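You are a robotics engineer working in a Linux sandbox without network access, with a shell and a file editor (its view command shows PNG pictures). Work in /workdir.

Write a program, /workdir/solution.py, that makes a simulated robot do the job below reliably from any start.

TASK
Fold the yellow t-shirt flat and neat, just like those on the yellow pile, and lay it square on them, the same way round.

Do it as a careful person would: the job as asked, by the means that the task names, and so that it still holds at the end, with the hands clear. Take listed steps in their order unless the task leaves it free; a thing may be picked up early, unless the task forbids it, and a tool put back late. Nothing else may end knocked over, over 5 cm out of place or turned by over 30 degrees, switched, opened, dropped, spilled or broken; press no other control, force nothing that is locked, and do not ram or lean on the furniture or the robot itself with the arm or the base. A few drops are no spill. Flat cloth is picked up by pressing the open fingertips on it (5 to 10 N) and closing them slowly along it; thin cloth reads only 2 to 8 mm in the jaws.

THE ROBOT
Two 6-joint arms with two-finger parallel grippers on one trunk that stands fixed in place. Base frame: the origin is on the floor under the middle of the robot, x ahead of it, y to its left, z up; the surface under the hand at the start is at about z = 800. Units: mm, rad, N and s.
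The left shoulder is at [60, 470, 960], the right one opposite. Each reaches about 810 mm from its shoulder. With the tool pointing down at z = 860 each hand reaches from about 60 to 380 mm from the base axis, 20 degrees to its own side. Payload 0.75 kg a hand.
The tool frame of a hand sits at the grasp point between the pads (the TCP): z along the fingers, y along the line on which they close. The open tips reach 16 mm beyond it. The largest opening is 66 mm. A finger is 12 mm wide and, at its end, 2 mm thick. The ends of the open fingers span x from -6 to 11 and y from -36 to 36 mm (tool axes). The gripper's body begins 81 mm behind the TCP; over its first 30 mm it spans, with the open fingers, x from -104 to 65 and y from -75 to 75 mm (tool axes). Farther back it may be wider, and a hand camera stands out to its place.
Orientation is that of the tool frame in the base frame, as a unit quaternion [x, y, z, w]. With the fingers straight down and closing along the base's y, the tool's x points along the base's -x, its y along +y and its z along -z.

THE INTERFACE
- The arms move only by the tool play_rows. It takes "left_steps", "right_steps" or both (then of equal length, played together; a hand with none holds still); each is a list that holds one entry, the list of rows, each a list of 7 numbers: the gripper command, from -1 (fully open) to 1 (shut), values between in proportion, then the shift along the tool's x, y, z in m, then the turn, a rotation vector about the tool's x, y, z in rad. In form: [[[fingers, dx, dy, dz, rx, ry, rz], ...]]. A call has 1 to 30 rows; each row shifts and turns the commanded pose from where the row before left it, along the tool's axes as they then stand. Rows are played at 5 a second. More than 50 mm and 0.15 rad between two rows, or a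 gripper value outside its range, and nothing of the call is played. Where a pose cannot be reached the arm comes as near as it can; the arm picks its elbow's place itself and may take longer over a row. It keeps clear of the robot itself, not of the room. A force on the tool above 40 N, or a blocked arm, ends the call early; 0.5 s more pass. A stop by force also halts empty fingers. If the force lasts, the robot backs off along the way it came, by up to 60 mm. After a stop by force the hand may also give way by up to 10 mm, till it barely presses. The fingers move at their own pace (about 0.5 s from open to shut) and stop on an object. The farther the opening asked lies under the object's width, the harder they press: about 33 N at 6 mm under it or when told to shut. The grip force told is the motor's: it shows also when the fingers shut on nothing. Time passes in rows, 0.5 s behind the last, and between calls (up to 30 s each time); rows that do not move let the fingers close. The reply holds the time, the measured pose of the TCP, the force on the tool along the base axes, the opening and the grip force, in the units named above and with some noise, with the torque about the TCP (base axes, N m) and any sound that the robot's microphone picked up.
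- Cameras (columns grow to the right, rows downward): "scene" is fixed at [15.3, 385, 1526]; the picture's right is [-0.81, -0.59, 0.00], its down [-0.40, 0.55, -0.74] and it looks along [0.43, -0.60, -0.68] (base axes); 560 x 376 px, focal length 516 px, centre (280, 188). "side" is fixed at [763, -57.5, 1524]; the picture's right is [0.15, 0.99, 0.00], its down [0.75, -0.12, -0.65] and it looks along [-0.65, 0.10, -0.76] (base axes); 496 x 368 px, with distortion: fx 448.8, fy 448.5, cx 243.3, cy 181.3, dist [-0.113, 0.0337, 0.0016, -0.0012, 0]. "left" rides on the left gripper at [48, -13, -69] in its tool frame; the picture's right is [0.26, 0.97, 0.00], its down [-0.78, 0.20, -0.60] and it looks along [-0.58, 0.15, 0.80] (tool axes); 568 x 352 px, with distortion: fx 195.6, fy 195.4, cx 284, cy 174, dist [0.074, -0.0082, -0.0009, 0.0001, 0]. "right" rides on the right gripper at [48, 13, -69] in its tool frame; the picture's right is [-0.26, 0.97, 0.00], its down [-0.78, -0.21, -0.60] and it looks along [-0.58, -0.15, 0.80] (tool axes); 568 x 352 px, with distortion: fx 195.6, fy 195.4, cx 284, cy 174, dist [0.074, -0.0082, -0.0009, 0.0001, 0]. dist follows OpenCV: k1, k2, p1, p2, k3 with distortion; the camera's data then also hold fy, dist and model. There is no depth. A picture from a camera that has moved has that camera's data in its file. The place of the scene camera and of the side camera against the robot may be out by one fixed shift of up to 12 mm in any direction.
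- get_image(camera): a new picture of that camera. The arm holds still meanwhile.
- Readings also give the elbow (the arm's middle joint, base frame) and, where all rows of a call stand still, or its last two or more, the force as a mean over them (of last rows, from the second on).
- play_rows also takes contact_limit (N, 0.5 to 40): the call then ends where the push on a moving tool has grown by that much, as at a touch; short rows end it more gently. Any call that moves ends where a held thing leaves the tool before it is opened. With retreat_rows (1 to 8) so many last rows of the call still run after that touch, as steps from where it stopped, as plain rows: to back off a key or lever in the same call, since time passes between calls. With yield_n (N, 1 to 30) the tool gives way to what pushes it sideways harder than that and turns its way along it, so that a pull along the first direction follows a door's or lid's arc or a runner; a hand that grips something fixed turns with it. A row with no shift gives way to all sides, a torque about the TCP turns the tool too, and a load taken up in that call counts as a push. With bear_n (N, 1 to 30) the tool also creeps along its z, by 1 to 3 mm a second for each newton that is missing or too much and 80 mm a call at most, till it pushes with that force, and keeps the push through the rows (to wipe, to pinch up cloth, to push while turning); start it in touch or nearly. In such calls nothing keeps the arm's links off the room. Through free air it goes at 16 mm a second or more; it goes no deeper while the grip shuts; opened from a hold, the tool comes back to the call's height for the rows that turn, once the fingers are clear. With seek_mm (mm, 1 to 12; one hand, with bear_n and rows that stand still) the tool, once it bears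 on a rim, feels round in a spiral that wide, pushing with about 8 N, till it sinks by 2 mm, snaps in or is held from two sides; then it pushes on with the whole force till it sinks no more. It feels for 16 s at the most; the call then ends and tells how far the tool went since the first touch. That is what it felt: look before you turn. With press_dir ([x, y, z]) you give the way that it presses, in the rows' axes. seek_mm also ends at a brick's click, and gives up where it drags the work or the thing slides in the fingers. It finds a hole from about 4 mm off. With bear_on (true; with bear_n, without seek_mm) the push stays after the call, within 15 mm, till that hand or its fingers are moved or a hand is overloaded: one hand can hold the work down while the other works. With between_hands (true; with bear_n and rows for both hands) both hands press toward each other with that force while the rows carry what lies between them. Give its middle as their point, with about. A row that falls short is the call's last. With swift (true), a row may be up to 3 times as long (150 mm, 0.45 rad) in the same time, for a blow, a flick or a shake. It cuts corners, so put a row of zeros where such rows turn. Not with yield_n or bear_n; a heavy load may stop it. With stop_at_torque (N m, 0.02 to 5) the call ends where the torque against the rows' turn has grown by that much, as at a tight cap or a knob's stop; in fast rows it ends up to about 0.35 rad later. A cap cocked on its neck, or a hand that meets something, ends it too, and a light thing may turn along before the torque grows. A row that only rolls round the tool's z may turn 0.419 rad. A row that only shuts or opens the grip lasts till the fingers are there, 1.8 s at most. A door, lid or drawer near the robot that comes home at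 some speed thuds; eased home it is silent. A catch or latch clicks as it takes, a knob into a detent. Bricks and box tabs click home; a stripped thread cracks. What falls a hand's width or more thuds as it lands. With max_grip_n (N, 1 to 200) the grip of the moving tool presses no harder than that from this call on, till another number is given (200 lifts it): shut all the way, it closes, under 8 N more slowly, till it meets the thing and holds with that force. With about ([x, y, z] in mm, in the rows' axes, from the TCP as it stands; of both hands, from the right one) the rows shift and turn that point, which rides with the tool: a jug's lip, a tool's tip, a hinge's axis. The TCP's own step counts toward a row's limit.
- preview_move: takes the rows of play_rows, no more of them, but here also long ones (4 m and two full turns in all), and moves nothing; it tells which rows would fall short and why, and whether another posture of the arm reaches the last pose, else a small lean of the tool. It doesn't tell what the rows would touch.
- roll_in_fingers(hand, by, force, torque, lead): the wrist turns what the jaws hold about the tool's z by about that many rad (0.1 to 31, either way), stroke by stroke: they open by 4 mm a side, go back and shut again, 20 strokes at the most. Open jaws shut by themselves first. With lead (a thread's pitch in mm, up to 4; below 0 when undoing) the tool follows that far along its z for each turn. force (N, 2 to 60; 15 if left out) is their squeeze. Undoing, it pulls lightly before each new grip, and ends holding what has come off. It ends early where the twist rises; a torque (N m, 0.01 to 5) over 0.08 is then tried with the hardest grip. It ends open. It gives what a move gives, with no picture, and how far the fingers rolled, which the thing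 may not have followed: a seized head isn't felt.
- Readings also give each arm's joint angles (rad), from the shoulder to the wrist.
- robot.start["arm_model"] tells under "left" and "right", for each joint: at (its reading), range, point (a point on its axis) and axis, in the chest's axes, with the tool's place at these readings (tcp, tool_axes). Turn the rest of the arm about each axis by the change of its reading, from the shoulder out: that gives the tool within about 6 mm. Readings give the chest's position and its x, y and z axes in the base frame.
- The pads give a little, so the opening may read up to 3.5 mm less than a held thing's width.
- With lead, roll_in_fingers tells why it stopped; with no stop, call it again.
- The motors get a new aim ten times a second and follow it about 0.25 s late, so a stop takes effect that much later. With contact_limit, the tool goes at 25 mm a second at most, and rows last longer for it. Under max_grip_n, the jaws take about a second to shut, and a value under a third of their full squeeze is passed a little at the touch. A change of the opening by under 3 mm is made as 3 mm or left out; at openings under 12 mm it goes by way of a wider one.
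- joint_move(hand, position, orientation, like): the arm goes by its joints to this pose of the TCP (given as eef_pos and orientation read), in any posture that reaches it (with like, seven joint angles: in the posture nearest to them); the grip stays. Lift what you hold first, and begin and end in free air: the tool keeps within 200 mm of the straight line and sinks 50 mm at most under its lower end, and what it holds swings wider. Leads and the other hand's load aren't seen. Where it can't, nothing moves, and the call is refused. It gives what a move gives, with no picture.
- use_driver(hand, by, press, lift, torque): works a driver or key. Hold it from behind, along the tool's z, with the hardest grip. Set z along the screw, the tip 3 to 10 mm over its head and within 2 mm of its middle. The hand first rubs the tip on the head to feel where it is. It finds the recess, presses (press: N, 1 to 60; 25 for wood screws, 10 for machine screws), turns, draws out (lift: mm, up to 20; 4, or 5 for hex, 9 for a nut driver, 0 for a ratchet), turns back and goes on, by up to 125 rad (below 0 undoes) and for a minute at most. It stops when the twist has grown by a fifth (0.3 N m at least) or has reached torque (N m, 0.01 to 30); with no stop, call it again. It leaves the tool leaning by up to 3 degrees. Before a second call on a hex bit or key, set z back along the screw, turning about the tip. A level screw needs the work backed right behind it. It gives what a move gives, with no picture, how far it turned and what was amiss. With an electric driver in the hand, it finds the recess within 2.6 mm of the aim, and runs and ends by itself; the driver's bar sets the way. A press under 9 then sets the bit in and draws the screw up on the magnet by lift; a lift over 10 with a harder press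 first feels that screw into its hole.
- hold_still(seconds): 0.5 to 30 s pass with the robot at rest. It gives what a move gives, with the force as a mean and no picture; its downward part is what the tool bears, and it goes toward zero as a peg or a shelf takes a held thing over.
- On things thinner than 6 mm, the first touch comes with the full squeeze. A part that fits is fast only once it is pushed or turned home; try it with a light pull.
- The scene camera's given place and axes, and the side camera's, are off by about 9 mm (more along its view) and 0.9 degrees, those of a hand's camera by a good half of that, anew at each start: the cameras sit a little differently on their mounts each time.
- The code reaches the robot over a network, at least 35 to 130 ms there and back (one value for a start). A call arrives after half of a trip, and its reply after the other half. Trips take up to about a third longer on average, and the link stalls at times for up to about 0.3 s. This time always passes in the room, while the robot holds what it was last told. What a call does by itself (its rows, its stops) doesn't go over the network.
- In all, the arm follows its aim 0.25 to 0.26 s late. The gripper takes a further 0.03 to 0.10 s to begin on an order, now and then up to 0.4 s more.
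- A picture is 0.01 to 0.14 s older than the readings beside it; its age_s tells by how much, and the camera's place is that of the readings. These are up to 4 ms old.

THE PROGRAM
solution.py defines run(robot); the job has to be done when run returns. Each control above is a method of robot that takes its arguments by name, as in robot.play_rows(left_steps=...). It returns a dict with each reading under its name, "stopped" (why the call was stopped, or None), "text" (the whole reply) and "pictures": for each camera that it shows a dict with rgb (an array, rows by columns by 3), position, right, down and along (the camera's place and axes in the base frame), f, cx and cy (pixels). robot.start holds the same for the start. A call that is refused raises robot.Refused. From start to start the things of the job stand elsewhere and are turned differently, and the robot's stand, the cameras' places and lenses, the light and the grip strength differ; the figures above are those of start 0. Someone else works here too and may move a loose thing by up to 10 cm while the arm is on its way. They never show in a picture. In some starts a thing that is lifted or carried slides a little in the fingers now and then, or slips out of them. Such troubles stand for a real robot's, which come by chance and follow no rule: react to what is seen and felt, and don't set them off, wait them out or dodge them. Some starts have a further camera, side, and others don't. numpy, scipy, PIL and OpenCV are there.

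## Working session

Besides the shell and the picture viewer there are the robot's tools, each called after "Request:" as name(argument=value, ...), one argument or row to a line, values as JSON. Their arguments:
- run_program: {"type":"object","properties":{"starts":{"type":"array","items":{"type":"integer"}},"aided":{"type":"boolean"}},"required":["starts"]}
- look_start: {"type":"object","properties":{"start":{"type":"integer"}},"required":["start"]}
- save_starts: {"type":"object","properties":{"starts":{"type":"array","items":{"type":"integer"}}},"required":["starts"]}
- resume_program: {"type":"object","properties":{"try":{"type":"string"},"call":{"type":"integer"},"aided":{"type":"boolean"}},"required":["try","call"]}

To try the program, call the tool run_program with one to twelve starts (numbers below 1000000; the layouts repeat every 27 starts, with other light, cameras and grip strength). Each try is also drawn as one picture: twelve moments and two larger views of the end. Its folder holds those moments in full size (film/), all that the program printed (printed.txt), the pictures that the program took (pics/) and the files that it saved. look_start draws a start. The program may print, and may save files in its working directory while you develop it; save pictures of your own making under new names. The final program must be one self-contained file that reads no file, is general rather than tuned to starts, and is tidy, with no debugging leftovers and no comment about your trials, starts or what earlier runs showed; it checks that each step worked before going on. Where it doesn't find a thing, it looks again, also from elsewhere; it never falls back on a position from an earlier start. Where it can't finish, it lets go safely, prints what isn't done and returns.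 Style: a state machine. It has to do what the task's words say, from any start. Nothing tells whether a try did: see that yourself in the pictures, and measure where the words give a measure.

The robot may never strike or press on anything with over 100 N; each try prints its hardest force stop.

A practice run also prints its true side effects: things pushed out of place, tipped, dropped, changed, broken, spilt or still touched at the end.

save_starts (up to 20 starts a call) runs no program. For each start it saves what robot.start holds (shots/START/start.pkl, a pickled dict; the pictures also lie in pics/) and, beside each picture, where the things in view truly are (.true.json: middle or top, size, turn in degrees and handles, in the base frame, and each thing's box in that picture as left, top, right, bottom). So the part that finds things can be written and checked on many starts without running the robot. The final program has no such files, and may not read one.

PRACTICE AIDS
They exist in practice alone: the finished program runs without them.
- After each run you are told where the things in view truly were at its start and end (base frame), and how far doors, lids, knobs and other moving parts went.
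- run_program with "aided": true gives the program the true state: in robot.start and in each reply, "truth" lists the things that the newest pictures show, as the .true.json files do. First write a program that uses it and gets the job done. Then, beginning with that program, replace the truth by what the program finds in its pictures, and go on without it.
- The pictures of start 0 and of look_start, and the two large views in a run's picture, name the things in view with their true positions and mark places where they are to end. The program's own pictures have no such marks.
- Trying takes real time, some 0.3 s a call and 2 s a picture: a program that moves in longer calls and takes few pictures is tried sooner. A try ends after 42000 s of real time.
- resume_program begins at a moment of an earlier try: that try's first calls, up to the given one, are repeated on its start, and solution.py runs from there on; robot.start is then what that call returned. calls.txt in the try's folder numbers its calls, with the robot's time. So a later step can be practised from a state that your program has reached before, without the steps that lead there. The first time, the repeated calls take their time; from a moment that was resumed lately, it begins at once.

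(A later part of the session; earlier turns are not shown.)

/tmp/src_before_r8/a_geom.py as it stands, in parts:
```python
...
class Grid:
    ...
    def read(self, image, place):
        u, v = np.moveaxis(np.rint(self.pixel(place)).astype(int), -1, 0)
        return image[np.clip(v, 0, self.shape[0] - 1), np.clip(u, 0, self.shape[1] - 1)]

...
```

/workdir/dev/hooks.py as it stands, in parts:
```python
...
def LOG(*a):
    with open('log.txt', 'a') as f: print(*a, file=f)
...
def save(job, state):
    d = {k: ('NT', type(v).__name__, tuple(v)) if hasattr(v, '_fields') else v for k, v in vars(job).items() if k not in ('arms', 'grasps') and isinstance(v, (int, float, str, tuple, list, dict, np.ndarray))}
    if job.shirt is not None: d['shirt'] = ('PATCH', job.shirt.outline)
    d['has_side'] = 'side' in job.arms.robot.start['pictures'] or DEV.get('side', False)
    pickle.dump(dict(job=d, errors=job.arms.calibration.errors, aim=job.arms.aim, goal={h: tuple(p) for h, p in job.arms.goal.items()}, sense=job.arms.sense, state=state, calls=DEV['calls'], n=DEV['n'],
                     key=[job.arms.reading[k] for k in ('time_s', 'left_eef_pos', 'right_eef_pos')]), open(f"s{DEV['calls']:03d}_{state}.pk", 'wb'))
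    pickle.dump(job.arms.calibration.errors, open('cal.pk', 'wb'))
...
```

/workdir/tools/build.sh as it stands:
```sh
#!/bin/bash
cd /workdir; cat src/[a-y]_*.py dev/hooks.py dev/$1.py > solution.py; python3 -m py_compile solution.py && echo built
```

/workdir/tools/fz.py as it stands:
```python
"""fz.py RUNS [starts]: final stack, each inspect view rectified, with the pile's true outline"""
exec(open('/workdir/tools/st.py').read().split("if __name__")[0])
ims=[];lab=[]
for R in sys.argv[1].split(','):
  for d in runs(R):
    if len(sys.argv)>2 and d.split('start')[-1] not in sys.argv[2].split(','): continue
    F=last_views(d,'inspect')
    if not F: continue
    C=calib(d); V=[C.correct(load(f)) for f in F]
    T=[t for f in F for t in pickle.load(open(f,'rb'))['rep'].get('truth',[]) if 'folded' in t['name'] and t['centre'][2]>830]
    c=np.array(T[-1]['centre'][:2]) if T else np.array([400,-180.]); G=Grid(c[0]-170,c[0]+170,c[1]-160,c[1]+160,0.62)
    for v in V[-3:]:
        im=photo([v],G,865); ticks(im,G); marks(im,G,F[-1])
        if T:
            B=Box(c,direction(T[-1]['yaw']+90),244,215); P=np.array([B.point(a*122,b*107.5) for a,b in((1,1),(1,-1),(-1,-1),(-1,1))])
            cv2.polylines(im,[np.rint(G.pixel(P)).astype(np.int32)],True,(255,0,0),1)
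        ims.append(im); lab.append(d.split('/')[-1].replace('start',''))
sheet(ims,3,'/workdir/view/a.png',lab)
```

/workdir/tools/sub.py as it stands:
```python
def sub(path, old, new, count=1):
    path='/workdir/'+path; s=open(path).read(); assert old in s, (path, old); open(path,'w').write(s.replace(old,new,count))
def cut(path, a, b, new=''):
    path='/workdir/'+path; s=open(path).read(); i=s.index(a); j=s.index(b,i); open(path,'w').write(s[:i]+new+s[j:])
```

Request:
run_program(
  starts=[138,148,150,151,152,157,158,161],
  aided=true,
)

```text
start 138: the program crashed; ended at 62 s after 47 calls; force stops 0; side effects: none; picture: runs/037_start138/film.png
truly, at the start (base frame, mm): yellow t-shirt middle [624.0, -256.0, 832.0], its own corners (two of the hem, then the upper outer ends) [[609.0, -197.0, 801.0], [651.0, -252.0, 801.0], [604.0, -361.0, 804.0], [586.0, -280.0, 801.0]], the middle of its top edge [590.0, -267.0, 859.0], 18% lying open
truly, at the end (base frame, mm): yellow t-shirt middle [601.0, -44.0, 805.0], its own corners (two of the hem, then the upper outer ends) [[397.0, 137.0, 802.0], [380.0, -207.0, 811.0], [652.0, -290.0, 803.0], [713.0, 216.0, 815.0]], the middle of its top edge [588.0, -30.0, 806.0], 69% lying open
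truly, parts that move: staple gun lever turns from 0 (shut) to 22 (open) degrees: -0 at the start, -0 to -0 on the way, -0 at the end; hair dryer switch turns from -12 (shut) to 12 (open) degrees: -12 at the start, -12 to -12 on the way, -12 at the end
14 calibrate | 33 pick_up | 36 trail | 48 take_tail | 60 spread | 62 assess | Traceback (most recent call last):
  File "<frozen runpy>", line 203, in _run_module_as_main
  File "<frozen runpy>", line 88, in _run_code
  File "solution.py", line 1785, in run
    last, state = state, job.step(state)
                         ~~~~~~~~^^^^^^^
  File "solution.py", line 1769, in step
    note(self, state)
    ~~~~^^^^^^^^^^^^^
  File "solution.py", line 1748, in note
    DEV['state'] = state; save(job, state); LOG('==', state, 'call', DEV['calls'], 't', job.arms.reading['time_s'])
                          ~~~~^^^^^^^^^^^^
  File "solution.py", line 1725, in save
    pickle.dump(dict(job=d, errors=job.arms.calibration.errors, aim=job.arms.aim, goal={h: tuple(p) for h, p in job.arms.goal.items()}, sense=job.arms.sense, state=state, calls=DEV['calls'], n=DEV['n'],
    ~~~~~~~~~~~^^^^^^^^^^^^^^^^^^^^^^^^^^^^^^^^^^^^^^^^^^^^^^^^^^^^^^^^^^^^^^^^^^^^^^^^^^^^^^^^^^^^^^^^^^^^^^^^^^^^^^^^^^^^^^^^^^^^^^^^^^^^^^^^^^^^^^^^^^^^^^^^^^^^^^^^^^^^^^^^^^^^^^^^^^^^^^^^^^^^^^^^^^^
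                     key=[job.arms.reading[k] for k in ('time_s', 'left_eef_pos', 'right_eef_pos')]), open(f"s{DEV['calls']:03d}_{state}.pk", 'wb'))
                     ^^^^^^^^^^^^^^^^^^^^^^^^^^^^^^^^^^^^^^^^^^^^^^^^^^^^^^^^^^^^^^^^^^^^^^^^^^^^^^^^^^^^^^^^^^^^^^^^^^^^^^^^^^^^^^^^^^^^^^^^^^^^^^^
_pickle.PicklingError: Can't pickle <class '<run_path>.Grasp'>: import of module '<run_path>' failed

start 148: the program crashed; ended at 67 s after 51 calls; force stops 0; side effects: none; picture: runs/037_start148/film.png
truly, at the start (base frame, mm): yellow t-shirt middle [481.0, -196.0, 832.0], its own corners (two of the hem, then the upper outer ends) [[481.0, -135.0, 801.0], [508.0, -199.0, 801.0], [435.0, -292.0, 804.0], [438.0, -210.0, 801.0]], the middle of its top edge [445.0, -199.0, 859.0], 18% lying open
truly, at the end (base frame, mm): yellow t-shirt middle [498.0, -58.0, 808.0], its own corners (two of the hem, then the upper outer ends) [[526.0, -167.0, 802.0], [493.0, -305.0, 812.0], [251.0, -123.0, 790.0], [661.0, 162.0, 809.0]], the middle of its top edge [400.0, 83.0, 805.0], 71% lying open
truly, parts that move: staple gun lever turns from 0 (shut) to 22 (open) degrees: -0 at the start, -0 to -0 on the way, -0 at the end; hair dryer switch turns from -12 (shut) to 12 (open) degrees: -12 at the start, -12 to -12 on the way, -12 at the end
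13 calibrate | 33 pick_up | 36 trail | 42 take_tail | 46 trail | 57 take_tail | 65 spread | 67 assess | Traceback (most recent call last):
  File "<frozen runpy>", line 203, in _run_module_as_main
  File "<frozen runpy>", line 88, in _run_code
  File "solution.py", line 1785, in run
    last, state = state, job.step(state)
                         ~~~~~~~~^^^^^^^
  File "solution.py", line 1769, in step
    note(self, state)
    ~~~~^^^^^^^^^^^^^
  File "solution.py", line 1748, in note
    DEV['state'] = state; save(job, state); LOG('==', state, 'call', DEV['calls'], 't', job.arms.reading['time_s'])
                          ~~~~^^^^^^^^^^^^
  File "solution.py", line 1725, in save
    pickle.dump(dict(job=d, errors=job.arms.calibration.errors, aim=job.arms.aim, goal={h: tuple(p) for h, p in job.arms.goal.items()}, sense=job.arms.sense, state=state, calls=DEV['calls'], n=DEV['n'],
    ~~~~~~~~~~~^^^^^^^^^^^^^^^^^^^^^^^^^^^^^^^^^^^^^^^^^^^^^^^^^^^^^^^^^^^^^^^^^^^^^^^^^^^^^^^^^^^^^^^^^^^^^^^^^^^^^^^^^^^^^^^^^^^^^^^^^^^^^^^^^^^^^^^^^^^^^^^^^^^^^^^^^^^^^^^^^^^^^^^^^^^^^^^^^^^^^^^^^^^
                     key=[job.arms.reading[k] for k in ('time_s', 'left_eef_pos', 'right_eef_pos')]), open(f"s{DEV['calls']:03d}_{state}.pk", 'wb'))
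                     ^^^^^^^^^^^^^^^^^^^^^^^^^^^^^^^^^^^^^^^^^^^^^^^^^^^^^^^^^^^^^^^^^^^^^^^^^^^^^^^^^^^^^^^^^^^^^^^^^^^^^^^^^^^^^^^^^^^^^^^^^^^^^^^
_pickle.PicklingError: Can't pickle <class '<run_path>.Grasp'>: import of module '<run_path>' failed

start 150: the program crashed; ended at 58 s after 46 calls; force stops 0; side effects: none; picture: runs/037_start150/film.png
truly, at the start (base frame, mm): yellow t-shirt middle [493.0, -157.0, 832.0], its own corners (two of the hem, then the upper outer ends) [[471.0, -100.0, 801.0], [519.0, -150.0, 801.0], [484.0, -264.0, 804.0], [457.0, -186.0, 801.0]], the middle of its top edge [460.0, -172.0, 859.0], 18% lying open; unstapled canvas middle [420.0, 500.0, 810.0], turned 90.0 degrees
truly, at the end (base frame, mm): yellow t-shirt middle [520.0, -39.0, 805.0], its own corners (two of the hem, then the upper outer ends) [[316.0, 153.0, 803.0], [287.0, -191.0, 811.0], [588.0, -283.0, 814.0], [619.0, 211.0, 801.0]], the middle of its top edge [514.0, -45.0, 806.0], 71% lying open
truly, parts that move: staple gun lever turns from 0 (shut) to 22 (open) degrees: -0 at the start, -0 to -0 on the way, -0 at the end; hair dryer switch turns from -12 (shut) to 12 (open) degrees: -12 at the start, -12 to -12 on the way, -12 at the end
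13 calibrate | 32 pick_up | 35 trail | 47 take_tail | 56 spread | 58 assess | Traceback (most recent call last):
  File "<frozen runpy>", line 203, in _run_module_as_main
  File "<frozen runpy>", line 88, in _run_code
  File "solution.py", line 1785, in run
    last, state = state, job.step(state)
                         ~~~~~~~~^^^^^^^
  File "solution.py", line 1769, in step
    note(self, state)
    ~~~~^^^^^^^^^^^^^
  File "solution.py", line 1748, in note
    DEV['state'] = state; save(job, state); LOG('==', state, 'call', DEV['calls'], 't', job.arms.reading['time_s'])
                          ~~~~^^^^^^^^^^^^
  File "solution.py", line 1725, in save
    pickle.dump(dict(job=d, errors=job.arms.calibration.errors, aim=job.arms.aim, goal={h: tuple(p) for h, p in job.arms.goal.items()}, sense=job.arms.sense, state=state, calls=DEV['calls'], n=DEV['n'],
    ~~~~~~~~~~~^^^^^^^^^^^^^^^^^^^^^^^^^^^^^^^^^^^^^^^^^^^^^^^^^^^^^^^^^^^^^^^^^^^^^^^^^^^^^^^^^^^^^^^^^^^^^^^^^^^^^^^^^^^^^^^^^^^^^^^^^^^^^^^^^^^^^^^^^^^^^^^^^^^^^^^^^^^^^^^^^^^^^^^^^^^^^^^^^^^^^^^^^^^
                     key=[job.arms.reading[k] for k in ('time_s', 'left_eef_pos', 'right_eef_pos')]), open(f"s{DEV['calls']:03d}_{state}.pk", 'wb'))
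                     ^^^^^^^^^^^^^^^^^^^^^^^^^^^^^^^^^^^^^^^^^^^^^^^^^^^^^^^^^^^^^^^^^^^^^^^^^^^^^^^^^^^^^^^^^^^^^^^^^^^^^^^^^^^^^^^^^^^^^^^^^^^^^^^
_pickle.PicklingError: Can't pickle <class '<run_path>.Grasp'>: import of module '<run_path>' failed

start 151: the program crashed; ended at 60 s after 47 calls; force stops 0; side effects: none; picture: runs/037_start151/film.png
truly, at the start (base frame, mm): yellow t-shirt middle [481.0, -172.0, 832.0], its own corners (two of the hem, then the upper outer ends) [[453.0, -118.0, 801.0], [506.0, -162.0, 801.0], [485.0, -278.0, 804.0], [449.0, -204.0, 801.0]], the middle of its top edge [450.0, -191.0, 859.0], 18% lying open; unstapled canvas middle [420.0, 500.0, 810.0], turned 90.0 degrees
truly, at the end (base frame, mm): yellow t-shirt middle [517.0, -30.0, 805.0], its own corners (two of the hem, then the upper outer ends) [[305.0, 160.0, 804.0], [284.0, -185.0, 811.0], [605.0, -271.0, 816.0], [615.0, 225.0, 809.0]], the middle of its top edge [521.0, -37.0, 806.0], 71% lying open
truly, parts that move: staple gun lever turns from 0 (shut) to 22 (open) degrees: -0 at the start, -0 to -0 on the way, -0 at the end
13 calibrate | 32 pick_up | 35 trail | 47 take_tail | 58 spread | 60 assess | Traceback (most recent call last):
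  File "<frozen runpy>", line 203, in _run_module_as_main
  File "<frozen runpy>", line 88, in _run_code
  File "solution.py", line 1785, in run
    last, state = state, job.step(state)
                         ~~~~~~~~^^^^^^^
  File "solution.py", line 1769, in step
    note(self, state)
    ~~~~^^^^^^^^^^^^^
  File "solution.py", line 1748, in note
    DEV['state'] = state; save(job, state); LOG('==', state, 'call', DEV['calls'], 't', job.arms.reading['time_s'])
                          ~~~~^^^^^^^^^^^^
  File "solution.py", line 1725, in save
    pickle.dump(dict(job=d, errors=job.arms.calibration.errors, aim=job.arms.aim, goal={h: tuple(p) for h, p in job.arms.goal.items()}, sense=job.arms.sense, state=state, calls=DEV['calls'], n=DEV['n'],
    ~~~~~~~~~~~^^^^^^^^^^^^^^^^^^^^^^^^^^^^^^^^^^^^^^^^^^^^^^^^^^^^^^^^^^^^^^^^^^^^^^^^^^^^^^^^^^^^^^^^^^^^^^^^^^^^^^^^^^^^^^^^^^^^^^^^^^^^^^^^^^^^^^^^^^^^^^^^^^^^^^^^^^^^^^^^^^^^^^^^^^^^^^^^^^^^^^^^^^^
                     key=[job.arms.reading[k] for k in ('time_s', 'left_eef_pos', 'right_eef_pos')]), open(f"s{DEV['calls']:03d}_{state}.pk", 'wb'))
                     ^^^^^^^^^^^^^^^^^^^^^^^^^^^^^^^^^^^^^^^^^^^^^^^^^^^^^^^^^^^^^^^^^^^^^^^^^^^^^^^^^^^^^^^^^^^^^^^^^^^^^^^^^^^^^^^^^^^^^^^^^^^^^^^
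_pickle.PicklingError: Can't pickle <class '<run_path>.Grasp'>: import of module '<run_path>' failed

start 152: the program crashed; ended at 59 s after 47 calls; force stops 0; side effects: none; picture: runs/037_start152/film.png
truly, at the start (base frame, mm): yellow t-shirt middle [467.0, -202.0, 832.0], its own corners (two of the hem, then the upper outer ends) [[459.0, -141.0, 801.0], [494.0, -201.0, 801.0], [435.0, -303.0, 804.0], [426.0, -221.0, 801.0]], the middle of its top edge [432.0, -209.0, 859.0], 18% lying open; unstapled canvas middle [420.0, 450.0, 810.0], turned 90.0 degrees
truly, at the end (base frame, mm): yellow t-shirt middle [514.0, -27.0, 805.0], its own corners (two of the hem, then the upper outer ends) [[299.0, 158.0, 806.0], [286.0, -187.0, 811.0], [582.0, -270.0, 808.0], [621.0, 224.0, 811.0]], the middle of its top edge [516.0, -28.0, 806.0], 72% lying open
truly, parts that move: staple gun lever turns from 0 (shut) to 22 (open) degrees: -0 at the start, -0 to -0 on the way, -0 at the end; hair dryer switch turns from -12 (shut) to 12 (open) degrees: -12 at the start, -12 to -12 on the way, -12 at the end
13 calibrate | 32 pick_up | 35 trail | 46 take_tail | 57 spread | 59 assess | Traceback (most recent call last):
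  File "<frozen runpy>", line 203, in _run_module_as_main
  File "<frozen runpy>", line 88, in _run_code
  File "solution.py", line 1785, in run
    last, state = state, job.step(state)
                         ~~~~~~~~^^^^^^^
  File "solution.py", line 1769, in step
    note(self, state)
    ~~~~^^^^^^^^^^^^^
  File "solution.py", line 1748, in note
    DEV['state'] = state; save(job, state); LOG('==', state, 'call', DEV['calls'], 't', job.arms.reading['time_s'])
                          ~~~~^^^^^^^^^^^^
  File "solution.py", line 1725, in save
    pickle.dump(dict(job=d, errors=job.arms.calibration.errors, aim=job.arms.aim, goal={h: tuple(p) for h, p in job.arms.goal.items()}, sense=job.arms.sense, state=state, calls=DEV['calls'], n=DEV['n'],
    ~~~~~~~~~~~^^^^^^^^^^^^^^^^^^^^^^^^^^^^^^^^^^^^^^^^^^^^^^^^^^^^^^^^^^^^^^^^^^^^^^^^^^^^^^^^^^^^^^^^^^^^^^^^^^^^^^^^^^^^^^^^^^^^^^^^^^^^^^^^^^^^^^^^^^^^^^^^^^^^^^^^^^^^^^^^^^^^^^^^^^^^^^^^^^^^^^^^^^^
                     key=[job.arms.reading[k] for k in ('time_s', 'left_eef_pos', 'right_eef_pos')]), open(f"s{DEV['calls']:03d}_{state}.pk", 'wb'))
                     ^^^^^^^^^^^^^^^^^^^^^^^^^^^^^^^^^^^^^^^^^^^^^^^^^^^^^^^^^^^^^^^^^^^^^^^^^^^^^^^^^^^^^^^^^^^^^^^^^^^^^^^^^^^^^^^^^^^^^^^^^^^^^^^
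_pickle.PicklingError: Can't pickle <class '<run_path>.Grasp'>: import of module '<run_path>' failed

start 157: the program crashed; ended at 59 s after 46 calls; force stops 0; side effects: none; picture: runs/037_start157/film.png
truly, at the start (base frame, mm): yellow t-shirt middle [476.0, -219.0, 832.0], its own corners (two of the hem, then the upper outer ends) [[463.0, -159.0, 801.0], [502.0, -216.0, 801.0], [452.0, -323.0, 804.0], [436.0, -242.0, 801.0]], the middle of its top edge [441.0, -229.0, 859.0], 18% lying open
truly, at the end (base frame, mm): yellow t-shirt middle [534.0, -35.0, 805.0], its own corners (two of the hem, then the upper outer ends) [[324.0, 143.0, 802.0], [317.0, -203.0, 812.0], [594.0, -276.0, 808.0], [637.0, 230.0, 817.0]], the middle of its top edge [525.0, -21.0, 807.0], 71% lying open
truly, parts that move: staple gun lever turns from 0 (shut) to 22 (open) degrees: -0 at the start, -0 to -0 on the way, -0 at the end; hair dryer switch turns from -12 (shut) to 12 (open) degrees: -12 at the start, -12 to -12 on the way, -12 at the end
13 calibrate | 32 pick_up | 36 trail | 47 take_tail | 57 spread | 59 assess | Traceback (most recent call last):
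  File "<frozen runpy>", line 203, in _run_module_as_main
  File "<frozen runpy>", line 88, in _run_code
  File "solution.py", line 1785, in run
    last, state = state, job.step(state)
                         ~~~~~~~~^^^^^^^
  File "solution.py", line 1769, in step
    note(self, state)
    ~~~~^^^^^^^^^^^^^
  File "solution.py", line 1748, in note
    DEV['state'] = state; save(job, state); LOG('==', state, 'call', DEV['calls'], 't', job.arms.reading['time_s'])
                          ~~~~^^^^^^^^^^^^
  File "solution.py", line 1725, in save
    pickle.dump(dict(job=d, errors=job.arms.calibration.errors, aim=job.arms.aim, goal={h: tuple(p) for h, p in job.arms.goal.items()}, sense=job.arms.sense, state=state, calls=DEV['calls'], n=DEV['n'],
    ~~~~~~~~~~~^^^^^^^^^^^^^^^^^^^^^^^^^^^^^^^^^^^^^^^^^^^^^^^^^^^^^^^^^^^^^^^^^^^^^^^^^^^^^^^^^^^^^^^^^^^^^^^^^^^^^^^^^^^^^^^^^^^^^^^^^^^^^^^^^^^^^^^^^^^^^^^^^^^^^^^^^^^^^^^^^^^^^^^^^^^^^^^^^^^^^^^^^^^
                     key=[job.arms.reading[k] for k in ('time_s', 'left_eef_pos', 'right_eef_pos')]), open(f"s{DEV['calls']:03d}_{state}.pk", 'wb'))
                     ^^^^^^^^^^^^^^^^^^^^^^^^^^^^^^^^^^^^^^^^^^^^^^^^^^^^^^^^^^^^^^^^^^^^^^^^^^^^^^^^^^^^^^^^^^^^^^^^^^^^^^^^^^^^^^^^^^^^^^^^^^^^^^^
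_pickle.PicklingError: Can't pickle <class '<run_path>.Grasp'>: import of module '<run_path>' failed

start 158: the program crashed; ended at 61 s after 46 calls; force stops 0; side effects: none; picture: runs/037_start158/film.png
truly, at the start (base frame, mm): yellow t-shirt middle [458.0, -274.0, 832.0], its own corners (two of the hem, then the upper outer ends) [[454.0, -214.0, 801.0], [485.0, -275.0, 801.0], [420.0, -374.0, 804.0], [416.0, -291.0, 801.0]], the middle of its top edge [423.0, -280.0, 859.0], 18% lying open; folded yellow t-shirt middle [505.0, -676.0, 840.0], turned -81.0 degrees
truly, at the end (base frame, mm): yellow t-shirt middle [519.0, -34.0, 805.0], its own corners (two of the hem, then the upper outer ends) [[311.0, 150.0, 812.0], [288.0, -193.0, 812.0], [573.0, -291.0, 810.0], [625.0, 224.0, 811.0]], the middle of its top edge [521.0, -33.0, 806.0], 72% lying open
truly, parts that move: staple gun lever turns from 0 (shut) to 22 (open) degrees: -0 at the start, -0 to -0 on the way, -0 at the end; hair dryer switch turns from -12 (shut) to 12 (open) degrees: -12 at the start, -12 to -12 on the way, -12 at the end
14 calibrate | 33 pick_up | 37 trail | 49 take_tail | 58 spread | 61 assess | Traceback (most recent call last):
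  File "<frozen runpy>", line 203, in _run_module_as_main
  File "<frozen runpy>", line 88, in _run_code
  File "solution.py", line 1785, in run
    last, state = state, job.step(state)
                         ~~~~~~~~^^^^^^^
  File "solution.py", line 1769, in step
    note(self, state)
    ~~~~^^^^^^^^^^^^^
  File "solution.py", line 1748, in note
    DEV['state'] = state; save(job, state); LOG('==', state, 'call', DEV['calls'], 't', job.arms.reading['time_s'])
                          ~~~~^^^^^^^^^^^^
  File "solution.py", line 1725, in save
    pickle.dump(dict(job=d, errors=job.arms.calibration.errors, aim=job.arms.aim, goal={h: tuple(p) for h, p in job.arms.goal.items()}, sense=job.arms.sense, state=state, calls=DEV['calls'], n=DEV['n'],
    ~~~~~~~~~~~^^^^^^^^^^^^^^^^^^^^^^^^^^^^^^^^^^^^^^^^^^^^^^^^^^^^^^^^^^^^^^^^^^^^^^^^^^^^^^^^^^^^^^^^^^^^^^^^^^^^^^^^^^^^^^^^^^^^^^^^^^^^^^^^^^^^^^^^^^^^^^^^^^^^^^^^^^^^^^^^^^^^^^^^^^^^^^^^^^^^^^^^^^^
                     key=[job.arms.reading[k] for k in ('time_s', 'left_eef_pos', 'right_eef_pos')]), open(f"s{DEV['calls']:03d}_{state}.pk", 'wb'))
                     ^^^^^^^^^^^^^^^^^^^^^^^^^^^^^^^^^^^^^^^^^^^^^^^^^^^^^^^^^^^^^^^^^^^^^^^^^^^^^^^^^^^^^^^^^^^^^^^^^^^^^^^^^^^^^^^^^^^^^^^^^^^^^^^
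_pickle.PicklingError: Can't pickle <class '<run_path>.Grasp'>: import of module '<run_path>' failed

start 161: the program ran to its end; ended at 310 s after 217 calls; force stops 0; side effects: none; picture: runs/037_start161/film.png
truly, at the start (base frame, mm): yellow t-shirt middle [510.0, -24.0, 832.0], its own corners (two of the hem, then the upper outer ends) [[494.0, 35.0, 801.0], [537.0, -19.0, 801.0], [493.0, -129.0, 804.0], [473.0, -49.0, 801.0]], the middle of its top edge [476.0, -36.0, 859.0], 18% lying open
truly, at the end (base frame, mm): yellow t-shirt middle [442.0, 73.0, 836.0], its own corners (two of the hem, then the upper outer ends) [[406.0, 102.0, 804.0], [396.0, 80.0, 804.0], [523.0, 98.0, 852.0], [456.0, 110.0, 803.0]], the middle of its top edge [562.0, 38.0, 802.0], 17% lying open; folded yellow t-shirt middle [469.0, -513.0, 840.0], turned -81.0 degrees
truly, parts that move: staple gun lever turns from 0 (shut) to 22 (open) degrees: -0 at the start, -0 to -0 on the way, -0 at the end; hair dryer switch turns from -12 (shut) to 12 (open) degrees: -12 at the start, -12 to -12 on the way, -12 at the end; shavings tray slides from 0 (shut) to 55 (open) mm: 0 at the start, 0 to 0 on the way, 0 at the end; sharpener button slides from 0 (shut) to 4 (open) mm: -0 at the start, -0 to -0 on the way, -0 at the end
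14 calibrate | 33 pick_up | 37 trail | 48 take_tail | 61 spread | 63 assess | 82 lay_flat | 85 assess | 104 lay_flat | 109 assess | 126 lay_flat | 128 assess | 148 lay_flat | 153 assess | 166 fold_near | 170 check_strip | 187 fold_half | 192 check_pack | 226 fetch_pile | 254 stack | 263 inspect | verdict True
290 clear_pile | 304 put_back | 309 assess | dev stop
```

```bash
cd /workdir; export OMP_NUM_THREADS=1; sed -i "s/if k != 'arms' and isinstance/if k not in ('arms', 'grasps') and isinstance/" dev/hooks.py; python3 - <<'EOF'
exec(open('/workdir/tools/sub.py').read())
sub('dev/hooks.py',"DEV['state'] = state; save(job, state); LOG(","""DEV['state'] = state
    try: save(job, state)
    except Exception as e: LOG('save failed', e)
    LOG(""")
EOF
tools/build.sh r9; grep -o "wall=[0-9]*" runs/037_start161/log.txt | tail -1; grep -E "side |smooth|square|inspect|collar" runs/037_start161/log.txt | cut -c1-300; sed -n '/== clear_pile/,/== assess/p' runs/037_start161/log.txt | cut -c1-180 | head -50; python3 tools/fz.py 037 161; cp view/a.png view/b.png; python3 tools/seq.py 037 161,148,138 assess,check_strip,check_pack 2.1 "(240,780,-360,320)"; python3 - <<'EOF'
import cv2,numpy as np
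a=cv2.imread('/workdir/view/a.png'); b=cv2.imread('/workdir/view/b.png'); W=max(a.shape[1],b.shape[1])
cv2.imwrite('/workdir/view/a.png',np.vstack([np.pad(i,((0,0),(0,W-i.shape[1]),(0,0))) for i in (a,b)]))
EOF
```

```text
built
wall=4903
   side 1 0 1 [  2.8 -51.6  10.2]
   side 1 0 1 [ 4.  -4.7 78. ]
   side 1 0 1 [ 2.3 -3.1  4.8]
   smooth [  2.3   1.2  12.  113.5   1.5 272.2 293.7  23.2   2.7 478.7]
   side 1 2 0 [ 2.7 -1.4 62.1]
   side 1 0 1 [ 2.6 -1.5  4.3]
   smooth [  2.6   1.4   5.8 116.5   1.2 287.4 301.9   8.4   3.4 484. ]
   square [439.  -85.4] [ -1.1 483.8 222.   91.2]
   collar -4.643091856603974 expected -18.643091856603974 side 105.99999999999994 ahead -5.684341886080802e-14
   square [419. 123.] [  0.  254.  242.   90.2]
== inspect call 180 t 254.3
   inspect 18 [-58. -25.] 0.072 Box(centre=array([ 400., -178.]), along=array([1., 0.]), length=np.float64(232.0), width=np.float64(210.0)) Box(centre=array([ 393., -177.]), along=array([1., 0.]), length=np.float64(242.0), width=np.float64(244.0))
== clear_pile call 187 t 263.4
   truth [[498, -100, 871], [521, -232, 859], [418, -159, 865], [395, -222, 855]] neck [501.0, -191.0, 856.0] top 894.0 corners [[289, -88, 873], [300, -298, 859], [521, -282, 846]
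   board truth [408.0, -182.0, 804.0] 0.0 top [409.0, -176.0, 840.0] -89.0 seen (array([ 400., -183.]), 0)
  #188 rows=8 t=266.0 dt=2.6 wall=4261
      r [290, -183, 1150, 0, 0, 0] err=[-3.  -1.5  1.2] F=[2.3 3.1 1.8] open=66.0   
  #190 rows=8 t=268.3 dt=2.3 wall=4272
      r [410, -258, 1150, 90, 0, 0] err=[-2.  -1.3  1.3] F=[-4.3 -2.9 -3.5] open=66.0   
  #192 rows=13 t=271.7 dt=3.4 wall=4285
      r [410, -148, 1150, -80, 7, 7] err=[-3.  -1.2  2.8] F=[-2.5 -2.5 -2.5] open=66.0   
  #194 rows=7 t=273.9 dt=2.2 wall=4294
      l [252, 135, 1165, 0, 1, -3] err=[-1.9  4.   4.7] F=[-2.6  2.7 -4.5] open=66.0
      r [252, -135, 1165, 0, 1, 3] err=[-4.2 -0.7  2.5] F=[2.6 4.3 2.2] open=66.0   
  #197 rows=8 t=276.6 dt=2.7 wall=4307
      l [282, 440, 1100, 0, 0, 0] err=[1.9 3.  1.8] F=[ 2.2 -0.2  1. ] open=66.0
      r [396, -148, 903, 0, 0, 0] err=[-1.3 -1.   5.9] F=[ 0.4 -0.4  0.7] open=66.0   
  #198 rows=3 t=277.8 dt=1.2 wall=4328
      r [393, -150, 850, 0, 0, 0] err=[1.3 1.9 8.9] F=[-0.9 -0.6 11.9] open=66.0   
  #199 rows=7 t=280.8 dt=3.0 wall=4466
      r [393, -150, 850, 0, 0, 0] err=[ 2.8 -0.8  7.8] F=[ 1.  -2.4  7. ] open=6.8   
      peek truth [[498, -101, 872], [522, -228, 859], [418, -153, 868], [400, -213, 856]] neck [501.0, -187.0, 856.0] top 898.0
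  #201 rows=3 t=282.2 dt=1.4 wall=4528
      r [393, -150, 970, 0, 0, 0] err=[-0.9 -0.9  0.8] F=[ 1.2 -0.5 -1.9] open=6.7   
      peek truth [[499, -100, 871], [522, -228, 858], [414, -153, 981], [408, -156, 905]] neck [472.0, -162.0, 925.0] top 997.0
  #203 rows=8 t=284.5 dt=2.3 wall=4616
      l [330, 420, 1130, 0, 0, 0] err=[0.7 0.8 3.2] F=[-1.9  1.5 -2.9] open=66.0
      r [393, -150, 1250, 0, 22, 21] err=[-2.9 -3.4 -6.9] F=[-2.9 -2.  -3.5] open=6.7   
      peek truth [[299, -114, 908], [331, -125, 862], [408, -159, 1258], [432, -127, 1192]] neck [410.0, -206.0, 1192.0] top 1270.0
  #205 rows=23 t=290.1 dt=5.6 wall=4792
      r [415, 49, 1006, 0, 17, 25] err=[-2.  -0.4  3.6] F=[ 0.7  1.4 -0.9] open=66.0   
== put_back call 205 t 290.1
   truth [[406, 102, 804], [396, 80, 804], [523, 98, 852], [455, 110, 803]] neck [562.0, 38.0, 802.0] top 893.0 corners [[353, 25, 831], [526, -7, 806], [549, 104, 825], [340, 139,
   board truth [408.0, -182.0, 804.0] 0.0 top [409.0, -176.0, 840.0] -89.0 seen (array([ 400., -183.]), 0)
  #206 rows=7 t=292.1 dt=2.0 wall=4812
      r [290, -183, 1150, 0, 0, 0] err=[-5.1 -1.3  3. ] F=[ 1.4  1.6 -0.1] open=66.0   
   board [ 400. -183.] 0 goal [ 470. -544.   -3.] push [270.   8.   6. 350.] [ 460.8 -527.7    8. ]
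  #208 rows=11 t=296.4 dt=4.3 wall=4838
      r [381, -18, 796, -90, 0, -4] err=[-2.1  1.1  5.9] F=[1.7 0.2 9. ] open=66.0   
  #209 rows=23 t=301.6 dt=5.2 wall=4883
      r [419, -367, 930, -82, 1, -4] err=[-0.2  1.1 -3.4] F=[-0.6  0.3 -1.8] open=66.0   
  #210 rows=8 t=303.9 dt=2.3 wall=4888
      r [351, -528, 1150, 0, 0, 0] err=[-3.4 -3.2 -4.4] F=[-2.4 -0.1 -2.5] open=66.0   
   board [ 460.  -521.7] 7 goal [ 470. -544.   -3.] push None None
== assess call 211 t 303.9
```

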